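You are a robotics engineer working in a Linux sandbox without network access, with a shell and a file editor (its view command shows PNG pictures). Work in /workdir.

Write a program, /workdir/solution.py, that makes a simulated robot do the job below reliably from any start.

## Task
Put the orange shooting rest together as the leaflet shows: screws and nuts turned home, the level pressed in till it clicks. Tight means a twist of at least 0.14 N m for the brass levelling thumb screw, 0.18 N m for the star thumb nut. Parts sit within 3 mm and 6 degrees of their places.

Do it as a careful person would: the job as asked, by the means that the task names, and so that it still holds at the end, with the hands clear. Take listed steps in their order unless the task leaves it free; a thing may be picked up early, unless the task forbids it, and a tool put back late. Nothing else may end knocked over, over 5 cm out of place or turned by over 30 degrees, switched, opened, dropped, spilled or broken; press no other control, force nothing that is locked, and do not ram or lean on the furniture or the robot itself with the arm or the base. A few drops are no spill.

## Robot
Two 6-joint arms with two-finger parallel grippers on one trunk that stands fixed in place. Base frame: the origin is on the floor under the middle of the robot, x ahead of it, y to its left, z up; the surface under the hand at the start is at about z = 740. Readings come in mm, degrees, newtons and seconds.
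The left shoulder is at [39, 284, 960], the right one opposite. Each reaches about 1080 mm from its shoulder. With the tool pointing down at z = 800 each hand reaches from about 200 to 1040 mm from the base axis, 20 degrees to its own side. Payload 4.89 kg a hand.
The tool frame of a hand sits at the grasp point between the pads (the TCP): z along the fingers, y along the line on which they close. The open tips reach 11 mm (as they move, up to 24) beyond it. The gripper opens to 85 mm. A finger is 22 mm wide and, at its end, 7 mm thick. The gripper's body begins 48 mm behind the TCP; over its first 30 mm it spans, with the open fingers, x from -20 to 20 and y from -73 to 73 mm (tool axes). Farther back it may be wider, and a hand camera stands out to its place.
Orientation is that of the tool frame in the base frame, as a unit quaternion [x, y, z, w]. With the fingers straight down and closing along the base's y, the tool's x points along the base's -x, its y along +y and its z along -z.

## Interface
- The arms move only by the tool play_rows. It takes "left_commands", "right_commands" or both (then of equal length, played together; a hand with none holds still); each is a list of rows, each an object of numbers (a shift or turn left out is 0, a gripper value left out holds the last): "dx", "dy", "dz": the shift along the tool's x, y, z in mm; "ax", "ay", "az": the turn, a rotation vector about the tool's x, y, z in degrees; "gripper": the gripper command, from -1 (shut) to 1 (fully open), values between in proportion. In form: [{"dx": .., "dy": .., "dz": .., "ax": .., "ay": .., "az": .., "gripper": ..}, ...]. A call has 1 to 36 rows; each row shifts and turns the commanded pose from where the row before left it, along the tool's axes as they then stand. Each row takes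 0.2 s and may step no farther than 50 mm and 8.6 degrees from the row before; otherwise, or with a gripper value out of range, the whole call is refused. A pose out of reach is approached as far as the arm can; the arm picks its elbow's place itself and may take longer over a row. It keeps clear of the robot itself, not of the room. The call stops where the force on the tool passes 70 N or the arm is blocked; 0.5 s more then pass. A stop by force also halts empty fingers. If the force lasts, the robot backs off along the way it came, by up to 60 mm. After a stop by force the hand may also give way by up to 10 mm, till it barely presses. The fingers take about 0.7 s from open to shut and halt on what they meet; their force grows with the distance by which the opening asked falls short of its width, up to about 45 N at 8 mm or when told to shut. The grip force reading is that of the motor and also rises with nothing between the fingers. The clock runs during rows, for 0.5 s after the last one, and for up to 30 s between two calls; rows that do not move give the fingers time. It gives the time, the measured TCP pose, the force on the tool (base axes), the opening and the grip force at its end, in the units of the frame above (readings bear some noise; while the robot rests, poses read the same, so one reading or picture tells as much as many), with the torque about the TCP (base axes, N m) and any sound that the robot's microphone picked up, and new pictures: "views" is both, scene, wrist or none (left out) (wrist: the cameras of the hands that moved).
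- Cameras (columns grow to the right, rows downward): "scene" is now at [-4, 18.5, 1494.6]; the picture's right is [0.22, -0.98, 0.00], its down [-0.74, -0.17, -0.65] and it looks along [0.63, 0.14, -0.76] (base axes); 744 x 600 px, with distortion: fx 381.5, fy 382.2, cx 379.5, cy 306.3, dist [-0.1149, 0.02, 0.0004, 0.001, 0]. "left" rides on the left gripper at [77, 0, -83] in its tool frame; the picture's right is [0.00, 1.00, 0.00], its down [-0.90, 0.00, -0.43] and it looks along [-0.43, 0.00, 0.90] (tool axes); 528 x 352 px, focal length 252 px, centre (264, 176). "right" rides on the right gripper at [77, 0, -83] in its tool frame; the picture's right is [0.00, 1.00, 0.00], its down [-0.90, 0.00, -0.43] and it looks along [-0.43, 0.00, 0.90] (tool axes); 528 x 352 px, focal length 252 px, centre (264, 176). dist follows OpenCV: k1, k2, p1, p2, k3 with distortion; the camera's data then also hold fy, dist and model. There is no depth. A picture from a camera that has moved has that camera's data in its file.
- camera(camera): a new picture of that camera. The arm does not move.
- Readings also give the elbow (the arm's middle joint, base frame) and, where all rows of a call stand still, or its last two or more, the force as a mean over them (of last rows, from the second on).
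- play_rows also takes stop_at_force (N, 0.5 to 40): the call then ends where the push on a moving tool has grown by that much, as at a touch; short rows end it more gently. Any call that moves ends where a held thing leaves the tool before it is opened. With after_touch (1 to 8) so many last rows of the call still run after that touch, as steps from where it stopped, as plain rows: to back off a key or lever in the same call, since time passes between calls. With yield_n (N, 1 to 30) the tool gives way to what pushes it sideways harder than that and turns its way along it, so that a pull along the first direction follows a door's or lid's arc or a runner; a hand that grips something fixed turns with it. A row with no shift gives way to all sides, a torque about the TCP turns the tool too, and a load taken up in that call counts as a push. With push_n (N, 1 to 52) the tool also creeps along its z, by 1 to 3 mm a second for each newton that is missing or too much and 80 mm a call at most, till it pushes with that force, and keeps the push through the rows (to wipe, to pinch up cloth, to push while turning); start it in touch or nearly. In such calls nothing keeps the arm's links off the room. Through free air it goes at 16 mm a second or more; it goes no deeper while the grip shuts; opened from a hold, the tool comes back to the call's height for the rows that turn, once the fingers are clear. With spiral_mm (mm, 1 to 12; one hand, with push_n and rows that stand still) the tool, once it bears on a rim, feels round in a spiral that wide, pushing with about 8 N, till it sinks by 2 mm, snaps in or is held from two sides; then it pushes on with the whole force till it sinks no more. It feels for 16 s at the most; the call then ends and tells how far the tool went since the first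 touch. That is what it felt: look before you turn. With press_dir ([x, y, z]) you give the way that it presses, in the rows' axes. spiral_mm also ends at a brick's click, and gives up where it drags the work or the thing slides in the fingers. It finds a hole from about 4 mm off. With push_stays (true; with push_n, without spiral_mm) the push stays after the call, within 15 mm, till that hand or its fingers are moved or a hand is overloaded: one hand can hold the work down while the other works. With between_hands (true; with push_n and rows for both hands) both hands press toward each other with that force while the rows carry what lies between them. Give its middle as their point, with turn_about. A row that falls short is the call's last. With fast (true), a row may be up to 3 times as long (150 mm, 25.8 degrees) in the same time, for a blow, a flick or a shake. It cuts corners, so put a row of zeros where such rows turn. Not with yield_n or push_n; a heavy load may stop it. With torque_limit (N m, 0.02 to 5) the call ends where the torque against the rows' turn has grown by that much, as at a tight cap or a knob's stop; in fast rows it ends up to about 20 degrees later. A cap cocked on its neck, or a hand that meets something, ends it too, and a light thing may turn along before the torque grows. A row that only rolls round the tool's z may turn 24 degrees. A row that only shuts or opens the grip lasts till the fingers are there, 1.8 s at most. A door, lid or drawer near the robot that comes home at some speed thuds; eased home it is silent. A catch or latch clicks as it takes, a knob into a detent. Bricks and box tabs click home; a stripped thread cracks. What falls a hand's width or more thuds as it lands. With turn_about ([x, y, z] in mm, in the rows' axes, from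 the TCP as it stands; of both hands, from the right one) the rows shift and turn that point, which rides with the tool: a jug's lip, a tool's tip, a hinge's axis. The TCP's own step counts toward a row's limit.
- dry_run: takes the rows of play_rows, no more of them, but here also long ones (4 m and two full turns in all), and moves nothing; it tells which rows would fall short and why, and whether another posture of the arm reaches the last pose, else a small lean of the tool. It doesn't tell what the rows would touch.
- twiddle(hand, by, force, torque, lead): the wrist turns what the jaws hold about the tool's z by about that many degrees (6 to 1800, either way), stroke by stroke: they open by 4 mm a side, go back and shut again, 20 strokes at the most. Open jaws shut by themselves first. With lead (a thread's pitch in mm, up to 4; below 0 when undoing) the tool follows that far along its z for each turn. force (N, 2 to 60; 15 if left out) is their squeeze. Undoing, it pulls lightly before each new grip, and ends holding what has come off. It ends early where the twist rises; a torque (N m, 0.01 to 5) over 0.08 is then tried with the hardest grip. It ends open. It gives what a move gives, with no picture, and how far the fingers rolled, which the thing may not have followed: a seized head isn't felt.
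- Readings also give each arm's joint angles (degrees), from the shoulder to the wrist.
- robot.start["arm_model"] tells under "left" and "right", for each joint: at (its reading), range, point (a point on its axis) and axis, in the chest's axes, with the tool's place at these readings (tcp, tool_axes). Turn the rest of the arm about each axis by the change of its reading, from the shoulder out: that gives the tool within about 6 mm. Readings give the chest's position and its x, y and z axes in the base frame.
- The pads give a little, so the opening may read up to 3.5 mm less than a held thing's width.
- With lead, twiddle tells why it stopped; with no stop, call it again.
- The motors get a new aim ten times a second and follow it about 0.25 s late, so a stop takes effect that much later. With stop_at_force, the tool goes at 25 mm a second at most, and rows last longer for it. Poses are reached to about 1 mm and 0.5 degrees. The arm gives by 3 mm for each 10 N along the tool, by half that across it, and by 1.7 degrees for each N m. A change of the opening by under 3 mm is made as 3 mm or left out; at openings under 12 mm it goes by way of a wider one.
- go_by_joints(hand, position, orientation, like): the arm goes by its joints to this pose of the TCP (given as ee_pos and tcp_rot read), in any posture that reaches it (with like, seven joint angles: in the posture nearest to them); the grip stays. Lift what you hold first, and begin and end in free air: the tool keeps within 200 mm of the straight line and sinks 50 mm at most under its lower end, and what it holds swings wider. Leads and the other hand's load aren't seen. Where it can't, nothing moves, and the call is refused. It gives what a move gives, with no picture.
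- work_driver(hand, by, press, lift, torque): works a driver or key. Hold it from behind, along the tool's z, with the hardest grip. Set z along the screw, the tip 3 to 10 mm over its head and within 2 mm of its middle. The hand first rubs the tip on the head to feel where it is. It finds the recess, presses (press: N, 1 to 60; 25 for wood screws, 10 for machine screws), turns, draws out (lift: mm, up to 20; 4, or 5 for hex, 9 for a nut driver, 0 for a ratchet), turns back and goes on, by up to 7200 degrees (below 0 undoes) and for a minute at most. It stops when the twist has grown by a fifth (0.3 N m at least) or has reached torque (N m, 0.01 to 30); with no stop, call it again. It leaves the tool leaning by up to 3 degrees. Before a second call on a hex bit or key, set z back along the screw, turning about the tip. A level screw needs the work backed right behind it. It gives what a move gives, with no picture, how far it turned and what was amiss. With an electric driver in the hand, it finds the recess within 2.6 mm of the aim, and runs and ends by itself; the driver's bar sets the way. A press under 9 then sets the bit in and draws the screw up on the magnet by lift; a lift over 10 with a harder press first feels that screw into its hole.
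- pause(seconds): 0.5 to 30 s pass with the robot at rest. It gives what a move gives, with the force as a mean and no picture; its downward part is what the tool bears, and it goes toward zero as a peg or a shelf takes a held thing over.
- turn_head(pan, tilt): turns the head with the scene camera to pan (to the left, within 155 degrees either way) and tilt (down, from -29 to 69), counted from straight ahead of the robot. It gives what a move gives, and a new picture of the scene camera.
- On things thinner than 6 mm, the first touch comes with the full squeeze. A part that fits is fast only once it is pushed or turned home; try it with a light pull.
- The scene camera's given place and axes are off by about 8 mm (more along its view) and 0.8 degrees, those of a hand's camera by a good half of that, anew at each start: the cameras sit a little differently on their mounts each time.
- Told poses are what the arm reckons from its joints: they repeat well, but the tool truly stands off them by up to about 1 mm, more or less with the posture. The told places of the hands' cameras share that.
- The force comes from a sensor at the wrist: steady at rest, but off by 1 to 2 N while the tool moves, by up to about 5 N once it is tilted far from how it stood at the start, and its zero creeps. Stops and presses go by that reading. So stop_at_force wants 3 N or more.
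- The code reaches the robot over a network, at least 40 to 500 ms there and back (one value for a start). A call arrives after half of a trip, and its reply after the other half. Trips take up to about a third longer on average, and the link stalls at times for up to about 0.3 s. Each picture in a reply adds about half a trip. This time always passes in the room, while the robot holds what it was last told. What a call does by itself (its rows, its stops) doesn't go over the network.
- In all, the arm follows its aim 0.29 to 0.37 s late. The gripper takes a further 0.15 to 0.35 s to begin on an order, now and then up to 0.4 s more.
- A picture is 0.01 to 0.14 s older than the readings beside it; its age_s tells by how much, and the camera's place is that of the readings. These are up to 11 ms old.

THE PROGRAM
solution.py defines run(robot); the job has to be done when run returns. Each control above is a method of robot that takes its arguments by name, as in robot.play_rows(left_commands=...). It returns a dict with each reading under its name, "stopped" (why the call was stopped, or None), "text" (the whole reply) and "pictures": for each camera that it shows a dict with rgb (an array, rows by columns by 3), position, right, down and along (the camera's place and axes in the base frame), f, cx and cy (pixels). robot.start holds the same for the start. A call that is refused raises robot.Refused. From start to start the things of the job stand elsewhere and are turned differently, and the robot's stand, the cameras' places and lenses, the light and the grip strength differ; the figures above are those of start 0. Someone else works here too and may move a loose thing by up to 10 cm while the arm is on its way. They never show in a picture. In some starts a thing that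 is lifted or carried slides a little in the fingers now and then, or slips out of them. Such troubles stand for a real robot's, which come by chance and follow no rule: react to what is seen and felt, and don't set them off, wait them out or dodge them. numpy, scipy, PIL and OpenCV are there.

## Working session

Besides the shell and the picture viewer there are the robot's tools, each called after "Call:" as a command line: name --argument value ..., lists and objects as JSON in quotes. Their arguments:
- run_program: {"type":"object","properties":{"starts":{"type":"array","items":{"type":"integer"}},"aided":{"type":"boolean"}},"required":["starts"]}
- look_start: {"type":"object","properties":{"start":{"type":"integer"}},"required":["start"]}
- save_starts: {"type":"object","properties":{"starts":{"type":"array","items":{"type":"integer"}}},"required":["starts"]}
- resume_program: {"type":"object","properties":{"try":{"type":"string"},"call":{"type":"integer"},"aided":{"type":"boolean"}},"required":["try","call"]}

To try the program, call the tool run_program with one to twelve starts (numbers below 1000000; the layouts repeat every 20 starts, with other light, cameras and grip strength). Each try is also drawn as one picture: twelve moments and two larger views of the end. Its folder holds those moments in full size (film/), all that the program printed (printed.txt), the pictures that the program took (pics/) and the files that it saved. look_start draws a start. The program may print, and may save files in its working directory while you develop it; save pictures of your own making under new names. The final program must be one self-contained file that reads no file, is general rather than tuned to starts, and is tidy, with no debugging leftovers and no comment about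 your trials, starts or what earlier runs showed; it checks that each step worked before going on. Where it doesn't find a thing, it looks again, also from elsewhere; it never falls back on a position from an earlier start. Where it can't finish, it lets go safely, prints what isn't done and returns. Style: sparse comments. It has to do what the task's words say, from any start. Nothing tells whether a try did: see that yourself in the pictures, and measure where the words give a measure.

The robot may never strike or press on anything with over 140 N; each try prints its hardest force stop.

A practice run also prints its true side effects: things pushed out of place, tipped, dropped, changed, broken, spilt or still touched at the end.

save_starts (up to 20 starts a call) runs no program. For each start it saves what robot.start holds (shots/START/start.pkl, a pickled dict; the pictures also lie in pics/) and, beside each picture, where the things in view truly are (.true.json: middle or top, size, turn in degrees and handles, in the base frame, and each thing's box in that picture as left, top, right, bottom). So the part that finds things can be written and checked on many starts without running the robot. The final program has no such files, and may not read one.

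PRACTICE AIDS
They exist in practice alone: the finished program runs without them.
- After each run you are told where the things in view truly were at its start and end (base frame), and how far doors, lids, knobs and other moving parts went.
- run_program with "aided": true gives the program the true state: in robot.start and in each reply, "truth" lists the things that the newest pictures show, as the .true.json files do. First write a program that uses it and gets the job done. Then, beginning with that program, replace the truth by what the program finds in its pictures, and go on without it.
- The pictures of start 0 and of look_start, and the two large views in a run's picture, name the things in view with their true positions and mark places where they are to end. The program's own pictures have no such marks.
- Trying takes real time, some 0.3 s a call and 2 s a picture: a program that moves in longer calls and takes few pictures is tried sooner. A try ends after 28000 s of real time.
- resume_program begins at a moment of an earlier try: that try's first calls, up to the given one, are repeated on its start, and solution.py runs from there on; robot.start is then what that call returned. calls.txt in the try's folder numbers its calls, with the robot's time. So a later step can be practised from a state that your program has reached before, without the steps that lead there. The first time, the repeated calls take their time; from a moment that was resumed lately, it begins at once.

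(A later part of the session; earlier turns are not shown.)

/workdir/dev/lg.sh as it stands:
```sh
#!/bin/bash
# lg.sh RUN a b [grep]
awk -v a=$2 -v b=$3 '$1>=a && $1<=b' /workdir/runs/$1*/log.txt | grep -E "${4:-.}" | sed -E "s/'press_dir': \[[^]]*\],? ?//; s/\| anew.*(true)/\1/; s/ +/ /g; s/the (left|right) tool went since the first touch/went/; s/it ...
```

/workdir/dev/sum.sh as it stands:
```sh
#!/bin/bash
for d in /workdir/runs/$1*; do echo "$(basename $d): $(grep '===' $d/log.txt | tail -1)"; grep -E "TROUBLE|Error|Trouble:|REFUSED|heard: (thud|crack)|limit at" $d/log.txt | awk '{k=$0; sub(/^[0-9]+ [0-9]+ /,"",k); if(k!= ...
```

Call:
run_program --starts '[0,10,14,1,2,3,6,8]'

```text
start 0: the program ran to its end; ended at 2472 s after 675 calls; force stops 0; side effects: none; picture: runs/021_start0/film.png
truly, at the start (base frame, mm): brass thrust ring middle [630.0, 335.0, 764.0], turned -90.0 degrees; height wheel middle [640.0, 455.0, 767.0], turned -90.0 degrees; square column middle [744.0, 309.0, 803.0], turned 143.0 degrees; black bag cradle middle [734.0, -224.0, 779.0], turned 10.0 degrees; red tipped stop pin middle [760.0, 465.0, 798.0], turned -90.0 degrees; steel side jaw middle [464.0, -57.0, 759.0], turned -30.0 degrees; white nylon washer middle [595.0, -265.0, 765.0], turned -90.0 degrees; steel side jaw middle [477.0, -159.0, 762.0], turned -18.0 degrees; white nylon washer middle [540.0, -265.0, 765.0], turned -90.0 degrees; leather sand bag middle [725.0, -60.0, 780.0], turned 0.0 degrees; brass levelling thumb screw middle [459.0, 470.0, 751.0], turned 143.0 degrees; brass levelling thumb screw middle [455.0, 525.0, 751.0], turned -21.0 degrees; brass levelling thumb screw middle [438.0, 156.0, 755.0], turned -124.0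 degrees; round spirit level middle [480.0, 225.0, 749.0], turned 88.0 degrees; star thumb nut middle [470.0, 352.0, 756.0], turned -28.0 degrees; star thumb nut middle [478.0, 3.0, 756.0], turned 58.0 degrees
truly, at the end (base frame, mm): brass thrust ring middle [676.0, 121.0, 810.0], turned -105.0 degrees; height wheel middle [676.0, 110.0, 819.0], turned -91.0 degrees; square column middle [676.0, 121.0, 823.0], turned -2.0 degrees; black bag cradle middle [704.0, 120.0, 869.0], turned -92.0 degrees; red tipped stop pin middle [752.0, 118.0, 918.0], turned -122.0 degrees; steel side jaw middle [673.0, 56.0, 892.0], turned -92.0 degrees; steel side jaw middle [679.0, 185.0, 892.0], turned 88.0 degrees; leather sand bag middle [677.0, 120.0, 906.0], turned -92.0 degrees; brass levelling thumb screw middle [738.0, 12.0, 777.0], turned -160.0 degrees; brass levelling thumb screw middle [551.0, 121.0, 777.0], turned -70.0 degrees; brass levelling thumb screw middle [739.0, 229.0, 777.0], turned -160.0 degrees; round spirit level middle [601.0, 121.0, 798.0], turned 72.0 degrees; star thumb nut middle [674.0, 53.0, 901.0], turned 156.0 degrees; star thumb nut middle [679.0, 189.0, 901.0], turned 50.0 degrees; patch tin middle [565.0, 740.0, 767.0], turned -90.0 degrees; brass rod guide middle [565.0, 645.0, 767.0], turned -90.0 degrees

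start 10: the program ran to its end; ended at 2256 s after 625 calls; force stops 0; side effects: none; picture: runs/021_start10/film.png
truly, at the start (base frame, mm): brass thrust ring middle [580.0, 235.0, 764.0], turned -90.0 degrees; height wheel middle [590.0, 355.0, 767.0], turned -90.0 degrees; square column middle [711.0, 200.0, 799.0], turned 21.0 degrees; black bag cradle middle [672.0, -390.0, 786.0], turned -99.0 degrees; red tipped stop pin middle [710.0, 365.0, 798.0], turned -90.0 degrees; steel side jaw middle [429.0, -113.0, 762.0], turned 161.0 degrees; white nylon washer middle [545.0, -365.0, 765.0], turned -90.0 degrees; steel side jaw middle [431.0, -343.0, 763.0], turned 122.0 degrees; white nylon washer middle [490.0, -365.0, 765.0], turned -90.0 degrees; leather sand bag middle [675.0, -160.0, 780.0], turned 0.0 degrees; brass levelling thumb screw middle [403.0, 204.0, 751.0], turned -109.0 degrees; brass levelling thumb screw middle [512.0, 270.0, 767.0], turned 76.0 degrees; brass levelling thumb screw middle [388.0, 122.0, 751.0], turned 109.0 degrees; round spirit level middle [429.0, 382.0, 749.0], turned 98.0 degrees; star thumb nut middle [530.0, -159.0, 768.0], turned 101.0 degrees; star thumb nut middle [426.0, -233.0, 756.0], turned -146.0 degrees
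truly, at the end (base frame, mm): brass thrust ring middle [626.0, 20.0, 810.0], turned -120.0 degrees; height wheel middle [626.0, 10.0, 819.0], turned -91.0 degrees; square column middle [625.0, 21.0, 823.0], turned 0.0 degrees; black bag cradle middle [653.0, 20.0, 869.0], turned -90.0 degrees; red tipped stop pin middle [701.0, 20.0, 918.0], turned -104.0 degrees; steel side jaw middle [625.0, 86.0, 892.0], turned 91.0 degrees; steel side jaw middle [625.0, -45.0, 892.0], turned -90.0 degrees; leather sand bag middle [626.0, 20.0, 906.0], turned 90.0 degrees; brass levelling thumb screw middle [688.0, -88.0, 777.0], turned -131.0 degrees; brass levelling thumb screw middle [501.0, 21.0, 777.0], turned -100.0 degrees; brass levelling thumb screw middle [689.0, 128.0, 777.0], turned 170.0 degrees; round spirit level middle [551.0, 21.0, 798.0], turned 72.0 degrees; star thumb nut middle [626.0, 88.0, 901.0], turned 121.0 degrees; star thumb nut middle [626.0, -48.0, 901.0], turned 66.0 degrees; patch tin middle [515.0, 640.0, 767.0], turned -90.0 degrees; brass rod guide middle [515.0, 545.0, 767.0], turned -90.0 degrees

start 14: the program ran to its end; ended at 2182 s after 654 calls; force stops 0; side effects: none; picture: runs/021_start14/film.png
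truly, at the start (base frame, mm): brass thrust ring middle [730.0, 235.0, 764.0], turned -90.0 degrees; height wheel middle [740.0, 355.0, 767.0], turned -90.0 degrees; square column middle [825.0, 214.0, 803.0], turned -122.0 degrees; black bag cradle middle [857.0, -310.0, 782.0], turned 20.0 degrees; red tipped stop pin middle [860.0, 365.0, 798.0], turned -90.0 degrees; steel side jaw middle [535.0, -43.0, 754.0], turned -58.0 degrees; white nylon washer middle [695.0, -365.0, 765.0], turned -90.0 degrees; steel side jaw middle [690.0, -302.0, 766.0], turned 148.0 degrees; white nylon washer middle [640.0, -365.0, 765.0], turned -90.0 degrees; leather sand bag middle [825.0, -160.0, 780.0], turned 0.0 degrees; brass levelling thumb screw middle [549.0, 449.0, 751.0], turned 114.0 degrees; brass levelling thumb screw middle [578.0, 260.0, 750.0], turned 98.0 degrees; brass levelling thumb screw middle [562.0, 153.0, 755.0], turned 31.0 degrees; round spirit level middle [543.0, 397.0, 749.0], turned 155.0 degrees; star thumb nut middle [605.0, 75.0, 768.0], turned -173.0 degrees; star thumb nut middle [585.0, -211.0, 756.0], turned -123.0 degrees
truly, at the end (base frame, mm): brass thrust ring middle [775.0, 20.0, 810.0], turned -105.0 degrees; height wheel middle [775.0, 10.0, 819.0], turned -90.0 degrees; square column middle [775.0, 20.0, 823.0], turned 0.0 degrees; black bag cradle middle [803.0, 20.0, 869.0], turned -90.0 degrees; red tipped stop pin middle [851.0, 21.0, 918.0], turned -105.0 degrees; steel side jaw middle [775.0, 85.0, 892.0], turned 89.0 degrees; steel side jaw middle [776.0, -45.0, 892.0], turned -89.0 degrees; leather sand bag middle [776.0, 20.0, 906.0], turned 90.0 degrees; brass levelling thumb screw middle [650.0, 20.0, 777.0],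 turned 108.0 degrees; brass levelling thumb screw middle [837.0, 129.0, 777.0], turned 81.0 degrees; brass levelling thumb screw middle [838.0, -88.0, 777.0], turned 83.0 degrees; round spirit level middle [700.0, 20.0, 798.0], turned -22.0 degrees; star thumb nut middle [775.0, 88.0, 901.0], turned -164.0 degrees; star thumb nut middle [776.0, -48.0, 901.0], turned -128.0 degrees; patch tin middle [665.0, 640.0, 767.0], turned -90.0 degrees; brass rod guide middle [665.0, 545.0, 767.0], turned -90.0 degrees

start 1: the program ran to its end; ended at 2370 s after 755 calls; force stops 0; side effects: none; picture: runs/021_start1/film.png
truly, at the start (base frame, mm): brass thrust ring middle [580.0, 235.0, 764.0], turned -90.0 degrees; height wheel middle [590.0, 355.0, 767.0], turned -90.0 degrees; square column middle [726.0, 182.0, 799.0], turned -96.0 degrees; black bag cradle middle [694.0, -314.0, 782.0], turned 116.0 degrees; red tipped stop pin middle [710.0, 365.0, 798.0], turned -90.0 degrees; steel side jaw middle [413.0, -3.0, 760.0], turned 139.0 degrees; white nylon washer middle [545.0, -365.0, 765.0], turned -90.0 degrees; steel side jaw middle [454.0, -259.0, 766.0], turned 15.0 degrees; white nylon washer middle [490.0, -365.0, 765.0], turned -90.0 degrees; leather sand bag middle [656.0, -144.0, 780.0], turned 179.0 degrees; brass levelling thumb screw middle [418.0, 317.0, 751.0], turned -90.0 degrees; brass levelling thumb screw middle [413.0, 377.0, 751.0], turned -100.0 degrees; brass levelling thumb screw middle [447.0, 155.0, 756.0], turned 106.0 degrees; round spirit level middle [406.0, 206.0, 749.0], turned 158.0 degrees; star thumb nut middle [455.0, 197.0, 768.0], turned -93.0 degrees; star thumb nut middle [430.0, -135.0, 756.0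], turned 169.0 degrees
truly, at the end (base frame, mm): brass thrust ring middle [625.0, 20.0, 810.0], turned -120.0 degrees; height wheel middle [624.0, 10.0, 819.0], turned -90.0 degrees; square column middle [624.0, 21.0, 823.0], turned -91.0 degrees; black bag cradle middle [652.0, 20.0, 869.0], turned -91.0 degrees; red tipped stop pin middle [700.0, 19.0, 918.0], turned -106.0 degrees; steel side jaw middle [623.0, -45.0, 892.0], turned -91.0 degrees; white nylon washer middle [626.0, 88.0, 883.0], turned 29.0 degrees; steel side jaw middle [626.0, 86.0, 892.0], turned 89.0 degrees; leather sand bag middle [624.0, 21.0, 906.0], turned -91.0 degrees; brass levelling thumb screw middle [499.0, 20.0, 777.0], turned -129.0 degrees; brass levelling thumb screw middle [688.0, -87.0, 777.0], turned 141.0 degrees; brass levelling thumb screw middle [686.0, 129.0, 777.0], turned 19.0 degrees; round spirit level middle [549.0, 20.0, 798.0], turned -136.0 degrees; star thumb nut middle [626.0, 88.0, 901.0], turned -98.0 degrees; star thumb nut middle [623.0, -48.0, 901.0], turned 158.0 degrees; patch tin middle [515.0, 640.0, 767.0], turned -90.0 degrees

start 2: the program ran to its end; ended at 2264 s after 667 calls; force stops 0; side effects: none; picture: runs/021_start2/film.png
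truly, at the start (base frame, mm): brass thrust ring middle [730.0, 335.0, 764.0], turned -90.0 degrees; height wheel middle [740.0, 455.0, 767.0], turned -90.0 degrees; square column middle [801.0, 344.0, 799.0], turned 27.0 degrees; black bag cradle middle [840.0, -267.0, 784.0], turned 172.0 degrees; red tipped stop pin middle [860.0, 465.0, 798.0], turned -90.0 degrees; steel side jaw middle [584.0, -144.0, 762.0], turned -3.0 degrees; white nylon washer middle [695.0, -265.0, 765.0], turned -90.0 degrees; steel side jaw middle [561.0, -243.0, 754.0], turned -164.0 degrees; white nylon washer middle [640.0, -265.0, 765.0], turned -90.0 degrees; leather sand bag middle [825.0, -60.0, 780.0], turned 0.0 degrees; brass levelling thumb screw middle [557.0, 474.0, 751.0], turned -98.0 degrees; brass levelling thumb screw middle [570.0, 220.0, 755.0], turned -99.0 degrees; brass levelling thumb screw middle [564.0, 499.0, 755.0], turned -2.0 degrees; round spirit level middle [550.0, 25.0, 749.0], turned -72.0 degrees; star thumb nut middle [567.0, 292.0, 756.0], turned 28.0 degrees; star thumb nut middle [587.0, 102.0, 756.0], turned 48.0 degrees
truly, at the end (base frame, mm): brass thrust ring middle [775.0, 121.0, 810.0], turned -105.0 degrees; height wheel middle [775.0, 110.0, 819.0], turned -91.0 degrees; square column middle [775.0, 121.0, 823.0], turned 0.0 degrees; black bag cradle middle [802.0, 121.0, 869.0], turned -90.0 degrees; red tipped stop pin middle [851.0, 121.0, 918.0], turned -121.0 degrees; steel side jaw middle [775.0, 186.0, 892.0], turned 90.0 degrees; steel side jaw middle [774.0, 57.0, 892.0], turned -90.0 degrees; leather sand bag middle [775.0, 121.0, 906.0], turned -90.0 degrees; brass levelling thumb screw middle [837.0, 229.0, 777.0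], turned -88.0 degrees; brass levelling thumb screw middle [837.0, 13.0, 777.0], turned 64.0 degrees; brass levelling thumb screw middle [650.0, 121.0, 777.0], turned -177.0 degrees; round spirit level middle [700.0, 121.0, 798.0], turned -58.0 degrees; star thumb nut middle [775.0, 53.0, 901.0], turned 22.0 degrees; star thumb nut middle [775.0, 189.0, 901.0], turned 50.0 degrees; patch tin middle [665.0, 740.0, 767.0], turned -90.0 degrees; brass rod guide middle [665.0, 645.0, 767.0], turned -90.0 degrees

start 3: the program ran to its end; ended at 2140 s after 657 calls; force stops 0; side effects: none; picture: runs/021_start3/film.png
truly, at the start (base frame, mm): brass thrust ring middle [630.0, 285.0, 764.0], turned -90.0 degrees; height wheel middle [640.0, 405.0, 767.0], turned -90.0 degrees; square column middle [734.0, 242.0, 799.0], turned -17.0 degrees; black bag cradle middle [782.0, -318.0, 781.0], turned -147.0 degrees; red tipped stop pin middle [760.0, 415.0, 798.0], turned -90.0 degrees; steel side jaw middle [589.0, -251.0, 766.0], turned -121.0 degrees; white nylon washer middle [595.0, -315.0, 765.0], turned -90.0 degrees; steel side jaw middle [470.0, -63.0, 761.0], turned 148.0 degrees; white nylon washer middle [540.0, -315.0, 765.0], turned -90.0 degrees; leather sand bag middle [725.0, -110.0, 780.0], turned 0.0 degrees; brass levelling thumb screw middle [544.0, 281.0, 767.0], turned -65.0 degrees; brass levelling thumb screw middle [436.0, 119.0, 751.0], turned -91.0 degrees; brass levelling thumb screw middle [433.0, 415.0, 751.0], turned -99.0 degrees; round spirit level middle [453.0, 186.0, 749.0], turned -51.0 degrees; star thumb nut middle [442.0, 46.0, 756.0], turned -135.0 degrees; star thumb nut middle [496.0, -161.0,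 768.0], turned 130.0 degrees
truly, at the end (base frame, mm): brass thrust ring middle [674.0, 71.0, 810.0], turned -106.0 degrees; height wheel middle [673.0, 60.0, 819.0], turned -91.0 degrees; square column middle [674.0, 72.0, 823.0], turned -1.0 degrees; black bag cradle middle [702.0, 71.0, 869.0], turned -91.0 degrees; red tipped stop pin middle [750.0, 70.0, 918.0], turned -121.0 degrees; steel side jaw middle [673.0, 6.0, 892.0], turned -92.0 degrees; white nylon washer middle [675.0, 139.0, 883.0], turned -2.0 degrees; steel side jaw middle [675.0, 136.0, 892.0], turned 90.0 degrees; white nylon washer middle [673.0, 3.0, 883.0], turned -1.0 degrees; leather sand bag middle [674.0, 71.0, 906.0], turned 89.0 degrees; brass levelling thumb screw middle [549.0, 72.0, 777.0], turned -158.0 degrees; brass levelling thumb screw middle [735.0, -38.0, 777.0], turned -153.0 degrees; brass levelling thumb screw middle [737.0, 179.0, 777.0], turned -148.0 degrees; round spirit level middle [599.0, 72.0, 798.0], turned -55.0 degrees; star thumb nut middle [675.0, 139.0, 901.0], turned -165.0 degrees; star thumb nut middle [673.0, 3.0, 901.0], turned 83.0 degrees

start 6: the program ran to its end; ended at 2341 s after 735 calls; force stops 0; side effects: none; picture: runs/021_start6/film.png
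truly, at the start (base frame, mm): brass thrust ring middle [580.0, 285.0, 764.0], turned -90.0 degrees; height wheel middle [590.0, 405.0, 767.0], turned -90.0 degrees; square column middle [656.0, 259.0, 799.0], turned -114.0 degrees; black bag cradle middle [738.0, -269.0, 781.0], turned -54.0 degrees; red tipped stop pin middle [710.0, 415.0, 798.0], turned -90.0 degrees; steel side jaw middle [430.0, -168.0, 762.0], turned -156.0 degrees; white nylon washer middle [545.0, -315.0, 765.0], turned -90.0 degrees; steel side jaw middle [385.0, -331.0, 754.0], turned 160.0 degrees; white nylon washer middle [490.0, -315.0, 765.0], turned -90.0 degrees; leather sand bag middle [675.0, -110.0, 780.0], turned 0.0 degrees; brass levelling thumb screw middle [528.0, 407.0, 766.0], turned 3.0 degrees; brass levelling thumb screw middle [415.0, 219.0, 751.0], turned 179.0 degrees; brass levelling thumb screw middle [512.0, 283.0, 767.0], turned -56.0 degrees; round spirit level middle [420.0, 389.0, 749.0], turned -179.0 degrees; star thumb nut middle [511.0, -112.0, 768.0], turned -152.0 degrees; star thumb nut middle [386.0, -278.0, 754.0], turned 63.0 degrees
truly, at the end (base frame, mm): brass thrust ring middle [625.0, 69.0, 810.0], turned -105.0 degrees; height wheel middle [625.0, 59.0, 819.0], turned -90.0 degrees; square column middle [625.0, 70.0, 823.0], turned -92.0 degrees; black bag cradle middle [653.0, 69.0, 869.0], turned -93.0 degrees; red tipped stop pin middle [701.0, 66.0, 918.0], turned -123.0 degrees; steel side jaw middle [628.0, 135.0, 892.0], turned 87.0 degrees; steel side jaw middle [622.0, 5.0, 892.0], turned -93.0 degrees; leather sand bag middle [625.0, 70.0, 906.0], turned 87.0 degrees; brass levelling thumb screw middle [500.0, 70.0, 777.0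], turned 170.0 degrees; brass levelling thumb screw middle [688.0, 178.0, 776.0], turned 130.0 degrees; brass levelling thumb screw middle [687.0, -39.0, 777.0], turned 34.0 degrees; round spirit level middle [550.0, 70.0, 798.0], turned 166.0 degrees; star thumb nut middle [628.0, 138.0, 901.0], turned -169.0 degrees; star thumb nut middle [622.0, 2.0, 901.0], turned -62.0 degrees; patch tin middle [515.0, 690.0, 767.0], turned -90.0 degrees; brass rod guide middle [515.0, 595.0, 767.0], turned -90.0 degrees

start 8: the program ran to its end; ended at 2382 s after 711 calls; force stops 0; side effects: none; picture: runs/021_start8/film.png
truly, at the start (base frame, mm): brass thrust ring middle [680.0, 335.0, 764.0], turned -90.0 degrees; height wheel middle [690.0, 455.0, 767.0], turned -90.0 degrees; square column middle [800.0, 340.0, 803.0], turned -90.0 degrees; black bag cradle middle [803.0, -290.0, 784.0], turned -147.0 degrees; red tipped stop pin middle [810.0, 465.0, 798.0], turned -90.0 degrees; steel side jaw middle [491.0, -261.0, 754.0], turned 72.0 degrees; white nylon washer middle [645.0, -265.0, 765.0], turned -90.0 degrees; steel side jaw middle [513.0, -163.0, 754.0], turned -59.0 degrees; white nylon washer middle [590.0, -265.0, 765.0], turned -90.0 degrees; leather sand bag middle [808.0, -91.0, 780.0], turned -77.0 degrees; brass levelling thumb screw middle [489.0, 460.0, 755.0], turned 86.0 degrees; brass levelling thumb screw middle [478.0, 360.0, 751.0], turned -106.0 degrees; brass levelling thumb screw middle [517.0, 434.0, 754.0], turned 134.0 degrees; round spirit level middle [534.0, 299.0, 749.0], turned 19.0 degrees; star thumb nut middle [482.0, 28.0, 756.0], turned 40.0 degrees; star thumb nut middle [583.0, -125.0, 768.0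], turned 114.0 degrees
truly, at the end (base frame, mm): brass thrust ring middle [725.0, 120.0, 810.0], turned -105.0 degrees; height wheel middle [724.0, 109.0, 819.0], turned -91.0 degrees; square column middle [724.0, 120.0, 823.0], turned -92.0 degrees; black bag cradle middle [752.0, 119.0, 869.0], turned -92.0 degrees; red tipped stop pin middle [800.0, 118.0, 918.0], turned -122.0 degrees; steel side jaw middle [722.0, 55.0, 892.0], turned -92.0 degrees; steel side jaw middle [727.0, 185.0, 892.0], turned 89.0 degrees; leather sand bag middle [725.0, 120.0, 906.0], turned -92.0 degrees; brass levelling thumb screw middle [599.0, 120.0, 777.0], turned -115.0 degrees; brass levelling thumb screw middle [786.0, 229.0, 777.0], turned -172.0 degrees; brass levelling thumb screw middle [787.0, 12.0, 777.0], turned 36.0 degrees; round spirit level middle [649.0, 120.0, 798.0], turned 1.0 degrees; star thumb nut middle [727.0, 188.0, 901.0], turned 50.0 degrees; star thumb nut middle [722.0, 52.0, 901.0], turned 83.0 degrees; patch tin middle [615.0, 740.0, 767.0], turned -90.0 degrees; brass rod guide middle [615.0, 645.0, 767.0], turned -90.0 degrees
```

```bash
cd /workdir; N=10 dev/sum.sh 021; for d in runs/021*; do echo $d; grep -E "turned " $d/log.txt | awk '{printf "%s/%s/%s ", $4,$5,$6}'; echo; grep -E "heard" $d/log.txt | grep -oE "heard: [^|]*" | sort | uniq -c; done; ls runs/021_start0; cat runs/021_start0/printed.txt | tail -5
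```

```text
021_start0: 674 2464 === checkpoint step 16 call 674 pics 147 cpu 78
021_start1: 754 2364 === checkpoint step 16 call 754 pics 163 cpu 97
   479 1422    . play r 31  [ 571.6 -256.   941. ] F [ 0.8 -1.  -1.7] gap 19.4 heard: thud | STOP11 the held thing left the tool
   479 1422 TROUBLE the right arm did not arrive: stopped in row 11 (right hand): the held thing left the tool; the commanded pose
   480 1425 TROUBLE the jaw slipped out of the fingers
021_start10: 624 2248 === checkpoint step 16 call 624 pics 139 cpu 80
021_start14: 653 2174 === checkpoint step 16 call 653 pics 142 cpu 76
021_start2: 666 2257 === checkpoint step 16 call 666 pics 143 cpu 79
   378 1258    . play l 36  [ 581.  -127.8  976.5] F [-0.9  0.1 -0.1] gap 31.2 heard: thud | STOP12 the held thing left the tool
   378 1258 TROUBLE the left arm did not arrive: stopped in row 12 (left hand): the held thing left the tool; the commanded pose i
   379 1262 TROUBLE the jaw slipped out of the fingers
021_start3: 656 2134 === checkpoint step 16 call 656 pics 136 cpu 81
021_start6: 734 2334 === checkpoint step 16 call 734 pics 150 cpu 92
021_start8: 710 2375 === checkpoint step 16 call 710 pics 147 cpu 82
   122 450 TROUBLE the screw did not go in
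runs/021_start0
2140.0/8.3/True 2140.0/7.8/True 2140.0/7.7/True 2280.0/6.2/True 2280.0/6.5/True 
      1 heard: snap
runs/021_start1
2131.0/7.6/True 2131.0/7.4/True 2131.0/8.0/True 2280.0/6.2/True 2280.0/5.5/True 
      1 heard: snap
      1 heard: thud 
runs/021_start10
2130.0/8.2/True 2131.0/7.9/True 2131.0/8.4/True 2280.0/3.1/True 2349.0/6.5/True 
      1 heard: snap
runs/021_start14
2131.0/7.8/True 2131.0/7.5/True 2140.0/8.2/True 2280.0/6.2/True 2280.0/5.7/True 
      1 heard: snap
runs/021_start2
2140.0/8.1/True 2131.0/8.3/True 2131.0/8.4/True 2280.0/5.9/True 2280.0/5.9/True 
      1 heard: snap
      1 heard: thud 
runs/021_start3
2122.0/8.5/True 2131.0/8.5/True 2131.0/8.5/True 2280.0/5.1/True 2280.0/5.6/True 
      1 heard: snap
runs/021_start6
2131.0/7.5/True 2131.0/8.0/True 2131.0/8.5/True 2280.0/5.0/True 2280.0/5.6/True 
      1 heard: snap
runs/021_start8
2280.0/7.9/True 2140.0/7.8/True 2131.0/8.4/True 2280.0/4.1/True 2280.0/5.1/True 
      1 heard: snap
calls.pkl
calls.txt
ck
dbg
film
film.png
log.txt
pics
printed.txt
solution.py
```

View /workdir/runs/021_start6/film.png

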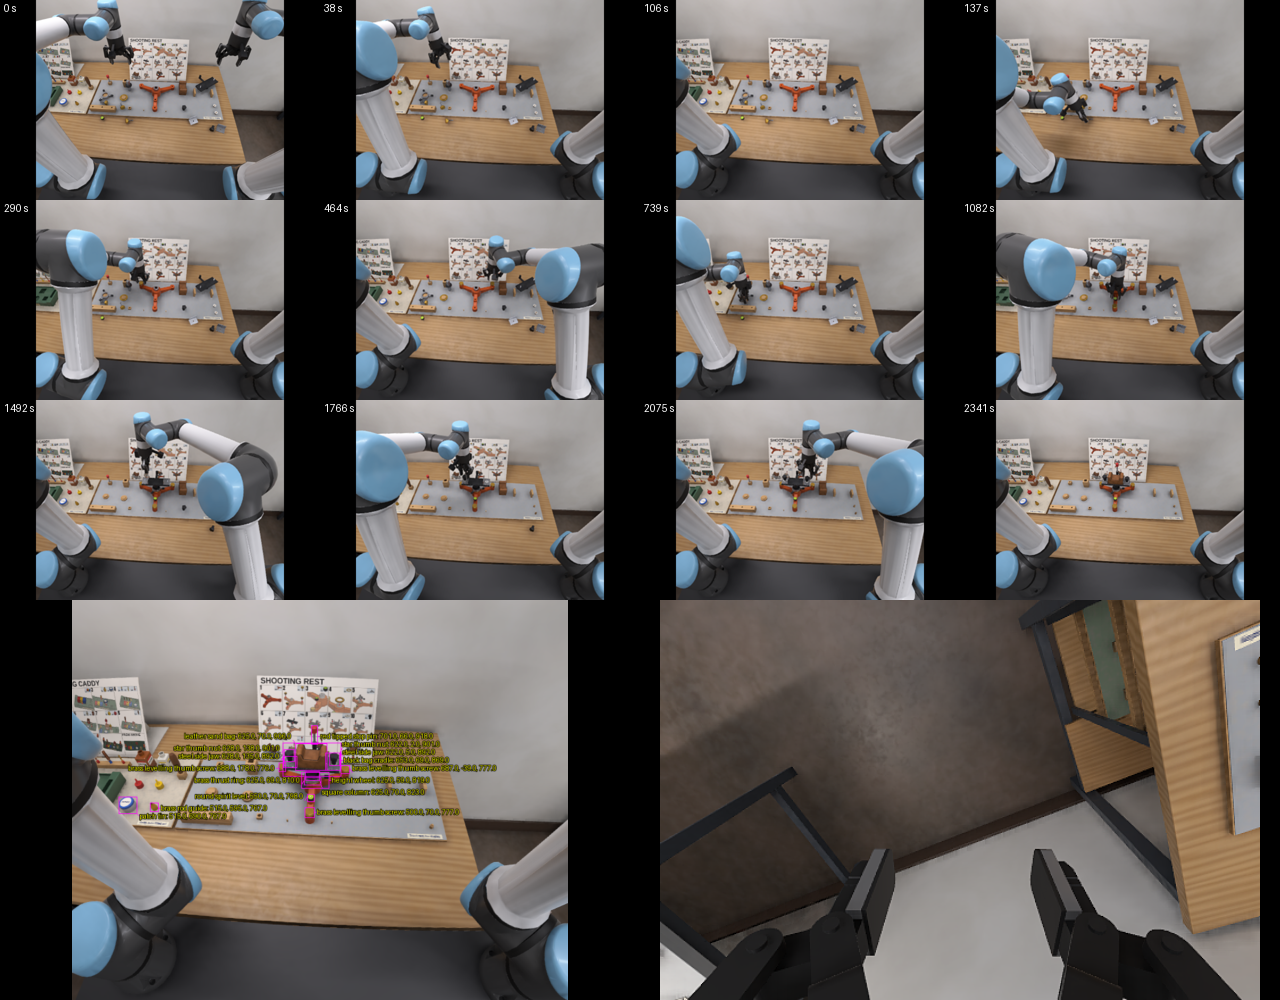

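```bash
cd /workdir && for d in runs/021*; do echo $d $(grep -E "SEATED (cradle|pin|bag|column)" $d/log.txt | sed -E 's/^[0-9]+ [0-9]+ SEATED //; s/ +/ /g; s/misfit.*//' | tr '\n' '|'); done; W=200 dev/lg.sh 021_start6 700 740
```

```text
runs/021_start0 column [ 1.7 1.2 24.7] tilt 0 yaw -0 |cradle [ 1.7 1.4 88.2] tilt 0 yaw -1 |bag [ 2.6 0.4 127.5] tilt 1 yaw -92 |pin [ 77.4 -2.1 125.6] tilt 0 yaw -0 |
runs/021_start1 column [-0.2 0.1 24.8] tilt 0 yaw 1 |cradle [ 0.5 0.9 87.9] tilt 0 yaw 1 |bag [ -1.9 0.1 127.6] tilt 1 yaw 88 |pin [ 75.5 -1.2 124.8] tilt 0 yaw -0 |
runs/021_start10 column [ 1.5 0.3 24.5] tilt 0 yaw -90 |cradle [ 1.2 0.3 87.9] tilt 0 yaw 0 |bag [ -0.7 -1.1 127.7] tilt 1 yaw 89 |pin [ 76.6 0.6 125.1] tilt 0 yaw 0 |
runs/021_start14 column [ 1. 0.2 24.4] tilt 0 yaw -1 |cradle [ 0.1 0.7 87.8] tilt 0 yaw -1 |bag [ -1.8 -0.9 127.9] tilt 1 yaw 86 |pin [ 76.8 0.6 125.3] tilt 0 yaw 0 |
runs/021_start2 column [ 0.6 1. 24.7] tilt 0 yaw 0 |cradle [ 0.8 1.5 88. ] tilt 0 yaw 0 |bag [ 0.9 0.7 127.5] tilt 1 yaw -90 |pin [ 76. 1.8 125.7] tilt 0 yaw 0 |
runs/021_start3 column [-1.3 0.6 24.9] tilt 0 yaw -1 |cradle [-0.5 0.8 88.5] tilt 0 yaw -1 |bag [ -1. 0.4 127.3] tilt 0 yaw 89 |pin [ 75.1 0.2 125.5] tilt 0 yaw 0 |
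runs/021_start6 column [ 0.8 0. 24.7] tilt 0 yaw -1 |cradle [ 0.5 -0.6 88.1] tilt 0 yaw -1 |bag [ 0.6 -0.5 127.2] tilt 0 yaw 87 |pin [ 75.8 -3.4 125.1] tilt 1 yaw 0 |
runs/021_start8 column [-0.1 0.3 24. ] tilt 0 yaw -0 |cradle [-0.3 0.6 88. ] tilt 0 yaw -0 |bag [ 0.9 -0.8 126.9] tilt 1 yaw 89 |pin [ 76.2 -1.9 124.5] tilt 0 yaw 0 |
708 2284 study bag kept 1675 0.57 [ 0.6 -0.5 127.2] tilt 0 yaw 87 | anew 1676 0.57 [ 1. -0.7 127.5] tilt 1 yaw 87 
708 2284 guide [ 0.5 -0.3 0.1] [0.1 0.1 0. ] 
708 2284 guide [ 0.1 -0. -0.1] [ 0.1 -0. -0. ] 
708 2284 SEATED bag [ 0.6 -0.5 127.2] tilt 0 yaw 87 misfit 0.7 1.2 [-0.7 -0.1 0.4] 
708 2284 === checkpoint step 15 call 708 pics 144 cpu 90
712 2291 study pin kept 287 0.56 [ 84.8 345.6 5.4] tilt 0 yaw -0 | anew 287 0.56 [ 84.7 345.6 5.3] tilt 0 yaw -52 
712 2291 MOVE pin left w 18 lean 0 tilt 0>1 from [ 84.8 345.6 5.4] tilt 0 yaw 0 to [ 76.2 -3.7 124. ] tilt 1 yaw -3 
715 2296 reach pin q 0.61 [ 1.2 -0.1 0. ] 
720 2306 . play l 1 [710.3 415.5 847.5] F [-0.8 -0.4 -0.5] gap 17.3 
723 2316 still pin q 0.29 [0.3 0.1 0.2] [ 0.6 -0.2 0. ] 
723 2316 guide [ 0.1 0.1 -0.1] [-0. 0. 0.1] 
723 2316 guide [ 0.1 -0.1 -0.1] [-0.4 -0.1 -0. ] 
727 2325 . play l 34 {'stop_at_force': 4.0} [703. 66.4 965.7] F [ 0.2 -0.1 0.5] gap 17.3 STOP26 touch
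727 2325 height -0.4 0 19
734 2334 study pin kept 171 0.42 [ 75.8 -3.4 125.1] tilt 1 yaw 1 | anew 176 0.43 [ 76. -3.4 125.1] tilt 0 yaw -62 
734 2334 guide [-0.1 0.4 0.4] [-0. 0.1 0.3] 
734 2334 guide [0. 0.1 0.2] [0.1 0. 0.1] 
734 2334 SEATED pin [ 75.8 -3.4 125.1] tilt 1 yaw 0 misfit 1.2 0.6 [-0.4 -0.2 0.7] 
734 2334 === checkpoint step 16 call 734 pics 150 cpu 92
```

```bash
cd /workdir && W=220 dev/lg.sh 021_start8 100 175 | grep -vE "study|guide" | head -50
```

```text
104 398 reach screw q 0.62 [ 0.8 0.5 -0.3] 
111 410 . play r 1 [496.5 413.2 767.9] F [-2.4 0.9 -0.8] gap 28.9 
115 424 still screw q 0.62 [0. 0.5 0.1] [0.1 0.3 0.1] 
119 430 . play r 36 {'stop_at_force': 4.0} [794.8 1. 831.7] F [-3. -1.2 1.7] gap 28.9 STOP10 touch
119 430 height 24.3 7.5 25
120 432 . play r 6 {'push_n': 8, } [794.9 0.9 831.7] F [-4.1 -1.5 7.4] gap 28.9 
120 432 height 24.3
121 448 . play r 2 {'push_n': 8, 'spiral_mm': 4} [792.5 1.3 829.3] F [-3.4 -4.1 6.8] gap 28.9 went: [-2.4, 0.4, -2.5]
121 448 height 22.0
122 450 TROUBLE the screw did not go in
127 463 . play r 19 {'stop_at_force': 4.0} [633.2 -60.1 783.2] F [ 0.6 0.9 -0.4] gap 28.9 STOP9 touch
127 463 height -1.1 0.0 0.0
143 502 MOVE screw left w 30 lean 30 tilt 41>30 from [ -44.4 -179.5 2.6] tilt 71 yaw -178 to [ 62.9 -108. 1. ] tilt 0 yaw 0 
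147 517 reach screw q 0.84 [ 0.1 0.4 -0. ] 
154 529 . play l 1 [630.3 -60.1 782.1] F [-0.8 -1. 1.8] gap 29.2 
158 541 still screw q -0.09 [ 0.1 -0. 0.1] [-0. -0. -0.] 
158 541 SLID? screw q 0.82 [6. 0.3 3. ] [ 0.1 -10.3 0.3] 
161 544 still screw q 0.81 [0.4 0. 0.2] [0. 0.2 0. ] 
163 547 . play l 36 {'stop_at_force': 4.0} [796.4 28. 832.1] F [0.2 0.2 2.7] gap 28.9 STOP8 touch
163 547 height 25.6 7.5 25
164 549 . play l 6 {'push_n': 8, } [796.4 28. 832.1] F [-1.2 0.4 8.8] gap 28.9 
164 549 height 25.6
165 566 . play l 2 {'push_n': 8, 'spiral_mm': 4} [799.8 30.5 828.6] F [-3.2 5.5 10.6] gap 28.9 went: [3.3, 2.3, -3.4]
165 566 height 22.0
166 568 TROUBLE the screw did not go in
171 580 . play l 19 {'stop_at_force': 4.0} [614.8 -41.4 789.9] F [-0.4 -1.2 1.9] gap 28.9 STOP7 touch
171 580 height -0.3 0.0 0.0
```

```bash
cd /workdir && W=220 dev/lg.sh 021_start8 90 116 | grep -E "MOVE|guide|study"; echo; W=220 dev/lg.sh 021_start8 158 162 | grep -E "guide"; echo;  W=220 dev/lg.sh 021_start8 176 260 | grep -vE "study" | head -50; cat dev/dbg.py | head -20
```

```text
95 370 study screw kept 389 0.73 [ 62. 108.2 1.1] tilt 1 yaw -0 | anew 404 0.76 [ 59.5 107. 1.3] tilt 4 yaw 162 
95 370 guide [0. 0.2 0.2] [-0. -0. 0.] 
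99 380 study screw kept 425 0.58 [-190.9 330. 1.6] tilt 88 yaw -136 | anew 421 0.58 [-190.9 330. 1.5] tilt 88 yaw -126 
99 380 MOVE screw right w 30 lean 45 tilt 43>45 from [-190.9 330. 1.6] tilt 88 yaw -136 to [ 63.3 -107. 1. ] tilt 0 yaw 0 
115 424 guide [-0.1 -1.1 0.2] [ 0. -0.1 -0.1] 

161 544 guide [-0.4 -0. -0. ] [ 0. 0. -0.2] 

180 593 guide [ 0. -0.1 0.1] [0. 0. 0.2] q 0.77
184 600 MOVE screw left w 30 lean 30 tilt 41>30 from [ -64.1 -161.8 3.1] tilt 71 yaw -180 to [ 62.9 -107.9 1. ] tilt 0 yaw 0 
187 606 reach screw q 0.82 [-0.5 0.3 -0.2] 
192 615 . play l 1 [610.3 -41.4 781.1] F [-1.1 -1.3 1.5] gap 28.9 
196 628 still screw q 0.75 [0.2 0.1 0.2] [ 0. -0.1 0. ] 
196 628 guide [-0. 0.4 -0.6] [-0.1 -0.1 0.1] 
200 636 . play l 36 {'stop_at_force': 4.0} [785.1 3.4 817. ] F [-0.5 0. 0. ] gap 28.9 STOP23 touch
200 636 height 7.3 7.5 25
207 647 guide [ 0.3 -0.5 0.2] [ 0. 0. -0.] 
207 647 SEATED screw [ 62. -105.4 8.6] tilt 4 yaw 0 misfit 7.8 4.0 [-1.2 2.6 7.9] 
207 647 MOVE screw left w 30 lean 0 tilt 0>0 from [ 63. -107.8 8.5] tilt 0 yaw 0 to [ 63. -107.8 8.5] tilt 0 yaw 0 
210 652 reach screw q 0.69 [-0.4 0.1 0. ] 
217 717 . twid l 0 {'hand': 'left', 'by': 720, 'force': 20, 'torque': 0.2, 'lead': 1.25} [787.5 12.2 817.1] F [0.1 0.3 0.5] gap 44.5 fingers rolled: 720.0 | strokes: 6
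219 772 . twid l 0 {'hand': 'left', 'by': 720, 'force': 20, 'torque': 0.2, 'lead': 1.25} [787.8 11.9 816.9] F [ 0.2 -0.4 0.4] gap 44.5 fingers rolled: 720.0 | strokes: 6
220 835 . twid l 0 {'hand': 'left', 'by': 720, 'force': 20, 'torque': 0.2, 'lead': 1.25} [787.2 12.2 815.3] F [ 0.5 -0.3 1.1] gap 44.5 fingers rolled: 700.0 | strokes: 7 | stopped: the twist at the wrist rose to the torq
222 838 turned 2140.0 7.8 True
227 844 guide [-0.1 0.4 -0.4] [-0. -0. -0.1] 
227 844 SEATED screw [ 63. -107.8 1.1] tilt 1 yaw 0 misfit 0.9 0.5 [-0. -0.2 0.8] 
227 844 === checkpoint step 2 call 227 pics 55 cpu 41
231 852 MOVE screw left w 30 lean 90 tilt 1>18 from [-212. 337.9 2.8] tilt 89 yaw 176 to [-334.7 -0. -8.5] tilt 72 yaw 0 
235 864 reach screw q 0.63 [-0.4 -0.1 -0.5] 
241 875 . play l 1 [472.8 460.9 773.9] F [0.2 0.6 1.5] gap 29.2 
245 889 still screw q 0.43 [-0.2 0.6 -0.1] [ 0. 0.2 -0.2] 
249 894 . play l 19 {'stop_at_force': 4.0} [424. 119.7 773.9] F [-0.1 -0.8 1.5] gap 29.2 STOP8 touch
249 894 height 0.7 0.0 0.0
256 903 MOVE screw left w 30 lean 30 tilt 42>30 from [-332.7 -1. -8.7] tilt 72 yaw 1 to [-124.8 -0.1 -0.4] tilt 0 yaw 0 
259 910 reach screw q 0.74 [-0.2 0.1 0.5] 
import sys,glob,cv2,numpy as np,re
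run,pat=sys.argv[1:3]; a,b=(int(sys.argv[3]),int(sys.argv[4])) if len(sys.argv)>3 else (0,99999)
fs=[f for f in sorted(glob.glob('/workdir/runs/%s*/dbg/*.jpg'%run)) if re.search(pat,f.split('/')[-1]) and a<=int(f.split('/')[-1][:4])<=b][:int(sys.argv[5]) if len(sys.argv)>5 else 16]
ims=[cv2.imread(f) for f in fs]; c=min(4,len(ims))
while len(ims)%c: ims.append(ims[0]*0)
cv2.imwrite('/workdir/pics/a.png',np.vstack([np.hstack(ims[i:i+c]) for i in range(0,len(ims),c)])); print(len(fs))
```

```bash
cd /workdir && cat dev/hs.py; grep -h -B3 -A3 "spiral_mm" runs/02[01]*/log.txt | grep -E "height|spiral|TROUBLE" | sed -E "s/'press_dir': \[[^]]*\],? ?//; s/ +/ /g; s/the (left|right) tool went since the first touch/went/; s/it sank and bears again, or is held from two sides/sank/" | cut -c1-200 | head -70
```

```text
import sys,glob,re,collections
H=collections.defaultdict(list); S=collections.defaultdict(list)
for run in sys.argv[1:]:
  for f in sorted(glob.glob('/workdir/runs/%s*/log.txt'%run)):
    part=None
    for l in open(f):
        w=l.split()
        if len(w)<4: continue
        if w[2]=='MOVE': part=w[3]
        if w[2]=='height':
            if len(w)>4: H[part+('' if float(w[5]) else '-lay')].append([w[3]]); key=part+('' if float(w[5]) else '-lay')
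            else: H[key][-1].append(w[3])
        if w[2]=='SEATED':
            m=re.search(r'misfit (\S+) (\S+)',l); S[w[3]].append('%s/%.0f'%(m[1],float(m[2])))
for k in H: print(k,' '.join('>'.join(h) for h in H[k]))
print()
for k in S: print(k,' '.join(S[k]))
117 458 height 25.8 7.5 25
118 468 . play l 2 {'push_n': 8, 'spiral_mm': 4} [723.4 3.9 812.2] F [-1.4 0.6 -1.7] gap 29.1 went: [-3.8, -2.9, -17.5] | STOP2 sank
118 468 height 8.2
166 741 height 25.3 7.5 25
167 746 . play l 2 {'push_n': 8, 'spiral_mm': 4} [559.9 106.8 811.9] F [3.3 2.1 1. ] gap 28.8 went: [0.5, -0.4, -17.2] | STOP2 sank
167 746 height 8.0
213 1003 height 6.4 2.5 7.5
214 1011 . play l 2 {'push_n': 8, 'spiral_mm': 4} [601.1 121.6 824.9] F [1.8 1.4 0.3] gap 22.0 went: [-1.0, -0.4, -4.7] | STOP2 sank
214 1011 height 1.8
314 1220 height 47.4 0 48
315 1229 . play l 2 {'push_n': 8, 'spiral_mm': 4} [665.8 121. 868.4] F [-2.1 1.6 0.5] gap 18.0 went: [1.0, -0.9, 0.1] | STOP2 sank
315 1229 height 0.8
344 1298 height 28.6 0 30
345 1303 . play r 2 {'push_n': 8, 'spiral_mm': 4} [675.8 98.4 888.3] F [-0.4 2.1 -1.5] gap 58.0 went: [0.1, 0.5, -28.8] | STOP2 sank
345 1303 height -0.4
70 162 height 25.6 7.5 25
71 166 . play l 2 {'push_n': 8, 'spiral_mm': 4} [679.1 130.9 817.2] F [ 0.7 -0.3 2.3] gap 30.0 went: [-0.5, 0.0, -16.8] | STOP2 sank
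71 166 height 8.7
116 426 height 23.8 7.5 25
117 433 . play l 2 {'push_n': 8, 'spiral_mm': 4} [ 680.9 -100.1 814.9] F [-0.9 1.5 -1.3] gap 30.0 went: [0.3, -0.1, -0.2] | STOP2 sank
117 433 height 7.7
239 1032 height 6.9 2.5 7.5
240 1039 . play l 2 {'push_n': 8, 'spiral_mm': 4} [554.7 17.7 823.4] F [1.2 2.3 2. ] gap 22.1 went: [-0.8, -0.3, 0.5] | STOP2 sank
240 1039 height 2.7
497 1598 height 10.9 5.5 13.6
498 1604 . play r 2 {'push_n': 8, 'spiral_mm': 4} [627.7 93.5 935.4] F [-0.4 -3.8 2.5] gap 28.4 went: [0.3, 3.3, -7.3] | STOP2 sank
498 1604 height 2.5
68 153 height 24.3 7.5 25
69 160 . play l 2 {'push_n': 8, 'spiral_mm': 4} [832.9 113.2 813.6] F [-0.3 -1.1 -0.1] gap 28.9 went: [-0.9, -1.6, -17.6] | STOP2 sank
69 160 height 6.8
161 671 height 24.7 7.5 25
162 677 . play l 2 {'push_n': 8, 'spiral_mm': 4} [645.4 35.4 810.2] F [ 0.8 0.9 -0.9] gap 30.0 went: [0.1, 2.6, -17.3] | STOP2 sank
162 677 height 7.0
240 994 height 6.8 2.5 7.5
241 1012 . play l 2 {'push_n': 8, 'spiral_mm': 4} [682.3 30. 819.5] F [ 12.6 -10.7 7.9] gap 21.3 went: [-3.2, 1.7, -0.9]
241 1012 height 1.7
296 1115 height 15.3 4 16
297 1122 . play l 2 {'push_n': 8, 'spiral_mm': 4} [777.3 19.9 836.7] F [ 2. -0.5 1.1] gap 54.0 went: [2.2, -2.4, -1.6] | STOP2 sank
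297 1122 height 13.5
298 1123 TROUBLE the ring did not go in
325 1172 height 9.0 4 16
326 1182 . play l 2 {'push_n': 8, 'spiral_mm': 4} [770.3 16. 831.5] F [ 1.2 -1. 0.2] gap 32.7 went: [-0.2, -1.6, 0.1] | STOP2 sank
326 1182 height 9.5
327 1184 TROUBLE the ring slipped out of the fingers
220 924 height 6.9 2.5 7.5
221 932 . play l 2 {'push_n': 8, 'spiral_mm': 4} [697.7 70.7 823.3] F [ 0.2 -0.1 0.9] gap 22.1 went: [-1.3, 0.1, -4.6] | STOP2 sank
221 932 height 2.3
421 1340 height 12.9 5.6 16.6
422 1359 . play r 2 {'push_n': 8, 'spiral_mm': 4} [773.6 134.9 905.1] F [-0.6 -7.6 7.8] gap 19.9 went: [0.0, 1.0, -0.5]
422 1359 height 0.7
72 154 height 25.0 7.5 25
73 161 . play l 2 {'push_n': 8, 'spiral_mm': 4} [880.2 79.7 817.2] F [1.7 0.2 0.9] gap 30.0 went: [0.5, 0.0, -0.3] | STOP2 sank
73 161 height 8.7
117 418 height 24.4 7.5 25
118 425 . play l 2 {'push_n': 8, 'spiral_mm': 4} [ 876.1 -132. 815.2] F [ 1.1 -0.2 0.8] gap 29.3 went: [0.5, 0.1, -0.1] | STOP2 sank
118 425 height 8.2
341 1161 height 47.9 0 48
342 1182 . play l 2 {'push_n': 8, 'spiral_mm': 4} [820.9 -30. 872.2] F [ 4.2 -1.9 4. ] gap 17.9 went: [-1.6, 0.5, -0.1]
342 1182 height 0.9
584 1974 height 24.3 0 28
585 1990 . play r 2 {'push_n': 8, 'spiral_mm': 4} [827.9 -27.8 928.8] F [-1.3 -1.6 -1.2] gap 49.8 went: [2.6, 2.4, -9.7] | STOP2 sank
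585 1990 height 14.5
586 1992 height 13.6
633 2067 height 23.5 0 28
634 2071 . play r 2 {'push_n': 8, 'spiral_mm': 4} [826.3 -28.9 930.3] F [-0.4 -0.7 -1.9] gap 50.2 went: [0.8, 0.0, -8.7] | STOP2 sank
634 2071 height 14.7
635 2074 height 13.4
659 2111 height 24.1 0 28
660 2115 . play r 2 {'push_n': 8, 'spiral_mm': 4} [825.9 -30.2 919.9] F [ 0.5 0.4 -0.6] gap 50.2 went: [0.0, 0.0, -17.7] | STOP2 sank
660 2115 height 4.6
```

```bash
cd /workdir && grep -hE "MOVE level|snap" runs/021*/log.txt | sed -E "s/'press_dir': \[[^]]*\],? ?//; s/ +/ /g" | cut -c1-170; grep -c drag runs/021*/log.txt
```

```text
197 950 MOVE level left w 22 lean 0 tilt 1>0 from [-195.1 105. -11.9] tilt 1 yaw -0 to [-74.1 1.1 36. ] tilt 0 yaw -0 
214 990 . play l 10 {'push_n': 35, } [601.7 120.9 823. ] F [-6.7 4.8 34.4] gap 22.0 heard: snap
300 1087 MOVE level left w 22 lean 15 tilt 33>15 from [-217.8 124.2 -8.5] tilt 48 yaw -92 to [-75.2 0. 35.5] tilt 0 yaw 0 
319 1126 . play l 10 {'push_n': 35, } [545.3 22.4 818.7] F [-7.3 5.6 35.8] gap 21.3 heard: snap
227 998 MOVE level left w 22 lean 15 tilt 15>15 from [-196.1 361. -11.5] tilt 3 yaw 0 to [-74.1 1.2 35.7] tilt 0 yaw -0 
245 1038 . play l 10 {'push_n': 35, } [556.8 17.9 818.2] F [-6.2 5.9 36.5] gap 21.4 heard: snap
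195 885 MOVE level left w 22 lean 135 tilt 42>45 from [-231.9 376.9 8.2] tilt 177 yaw -180 to [-280. 32.3 -1.1] tilt 90 yaw -77 
220 935 MOVE level left w 22 lean 45 tilt 44>45 from [-279.7 32.8 -1.2] tilt 89 yaw -90 to [-75.2 -0.5 35.4] tilt 0 yaw 0 
247 993 . play l 10 {'push_n': 35, } [699.3 20.4 830.7] F [-6.9 2.7 34.8] gap 0.0 heard: snap
216 929 MOVE level left w 22 lean 0 tilt 2>0 from [-225.2 -94.3 -11.8] tilt 2 yaw 0 to [-74.9 1.2 35.5] tilt 0 yaw -0 
235 964 . play l 10 {'push_n': 35, } [699.4 121. 823.1] F [-9. 3.2 34.6] gap 21.1 heard: snap
249 976 MOVE level left w 22 lean 0 tilt 3>0 from [-222.4 114.9 -11.4] tilt 3 yaw 0 to [-75.8 1.9 35.7] tilt 0 yaw -1 
267 1016 . play l 10 {'push_n': 35, } [599.5 71.3 818.4] F [-5.2 5. 34.1] gap 21.5 heard: snap
270 1041 MOVE level left w 22 lean 15 tilt 13>15 from [-204.4 319.3 -11. ] tilt 2 yaw 0 to [-74.5 -0.3 35.5] tilt 0 yaw -0 
289 1080 . play l 10 {'push_n': 35, } [555.4 68.2 822.5] F [-8.2 4.9 35.4] gap 22.1 heard: snap
302 1150 MOVE level left w 22 lean 0 tilt 1>0 from [-190.4 179. -11.9] tilt 1 yaw 0 to [-75.8 0.6 35.7] tilt 0 yaw 0 
322 1189 . play l 10 {'push_n': 35, } [650.5 120. 818.5] F [-5.7 2.6 35.6] gap 21.1 heard: snap
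runs/021_start0/log.txt:0
runs/021_start1/log.txt:0
runs/021_start10/log.txt:0
runs/021_start14/log.txt:0
runs/021_start2/log.txt:0
runs/021_start3/log.txt:0
runs/021_start6/log.txt:0
runs/021_start8/log.txt:0
```

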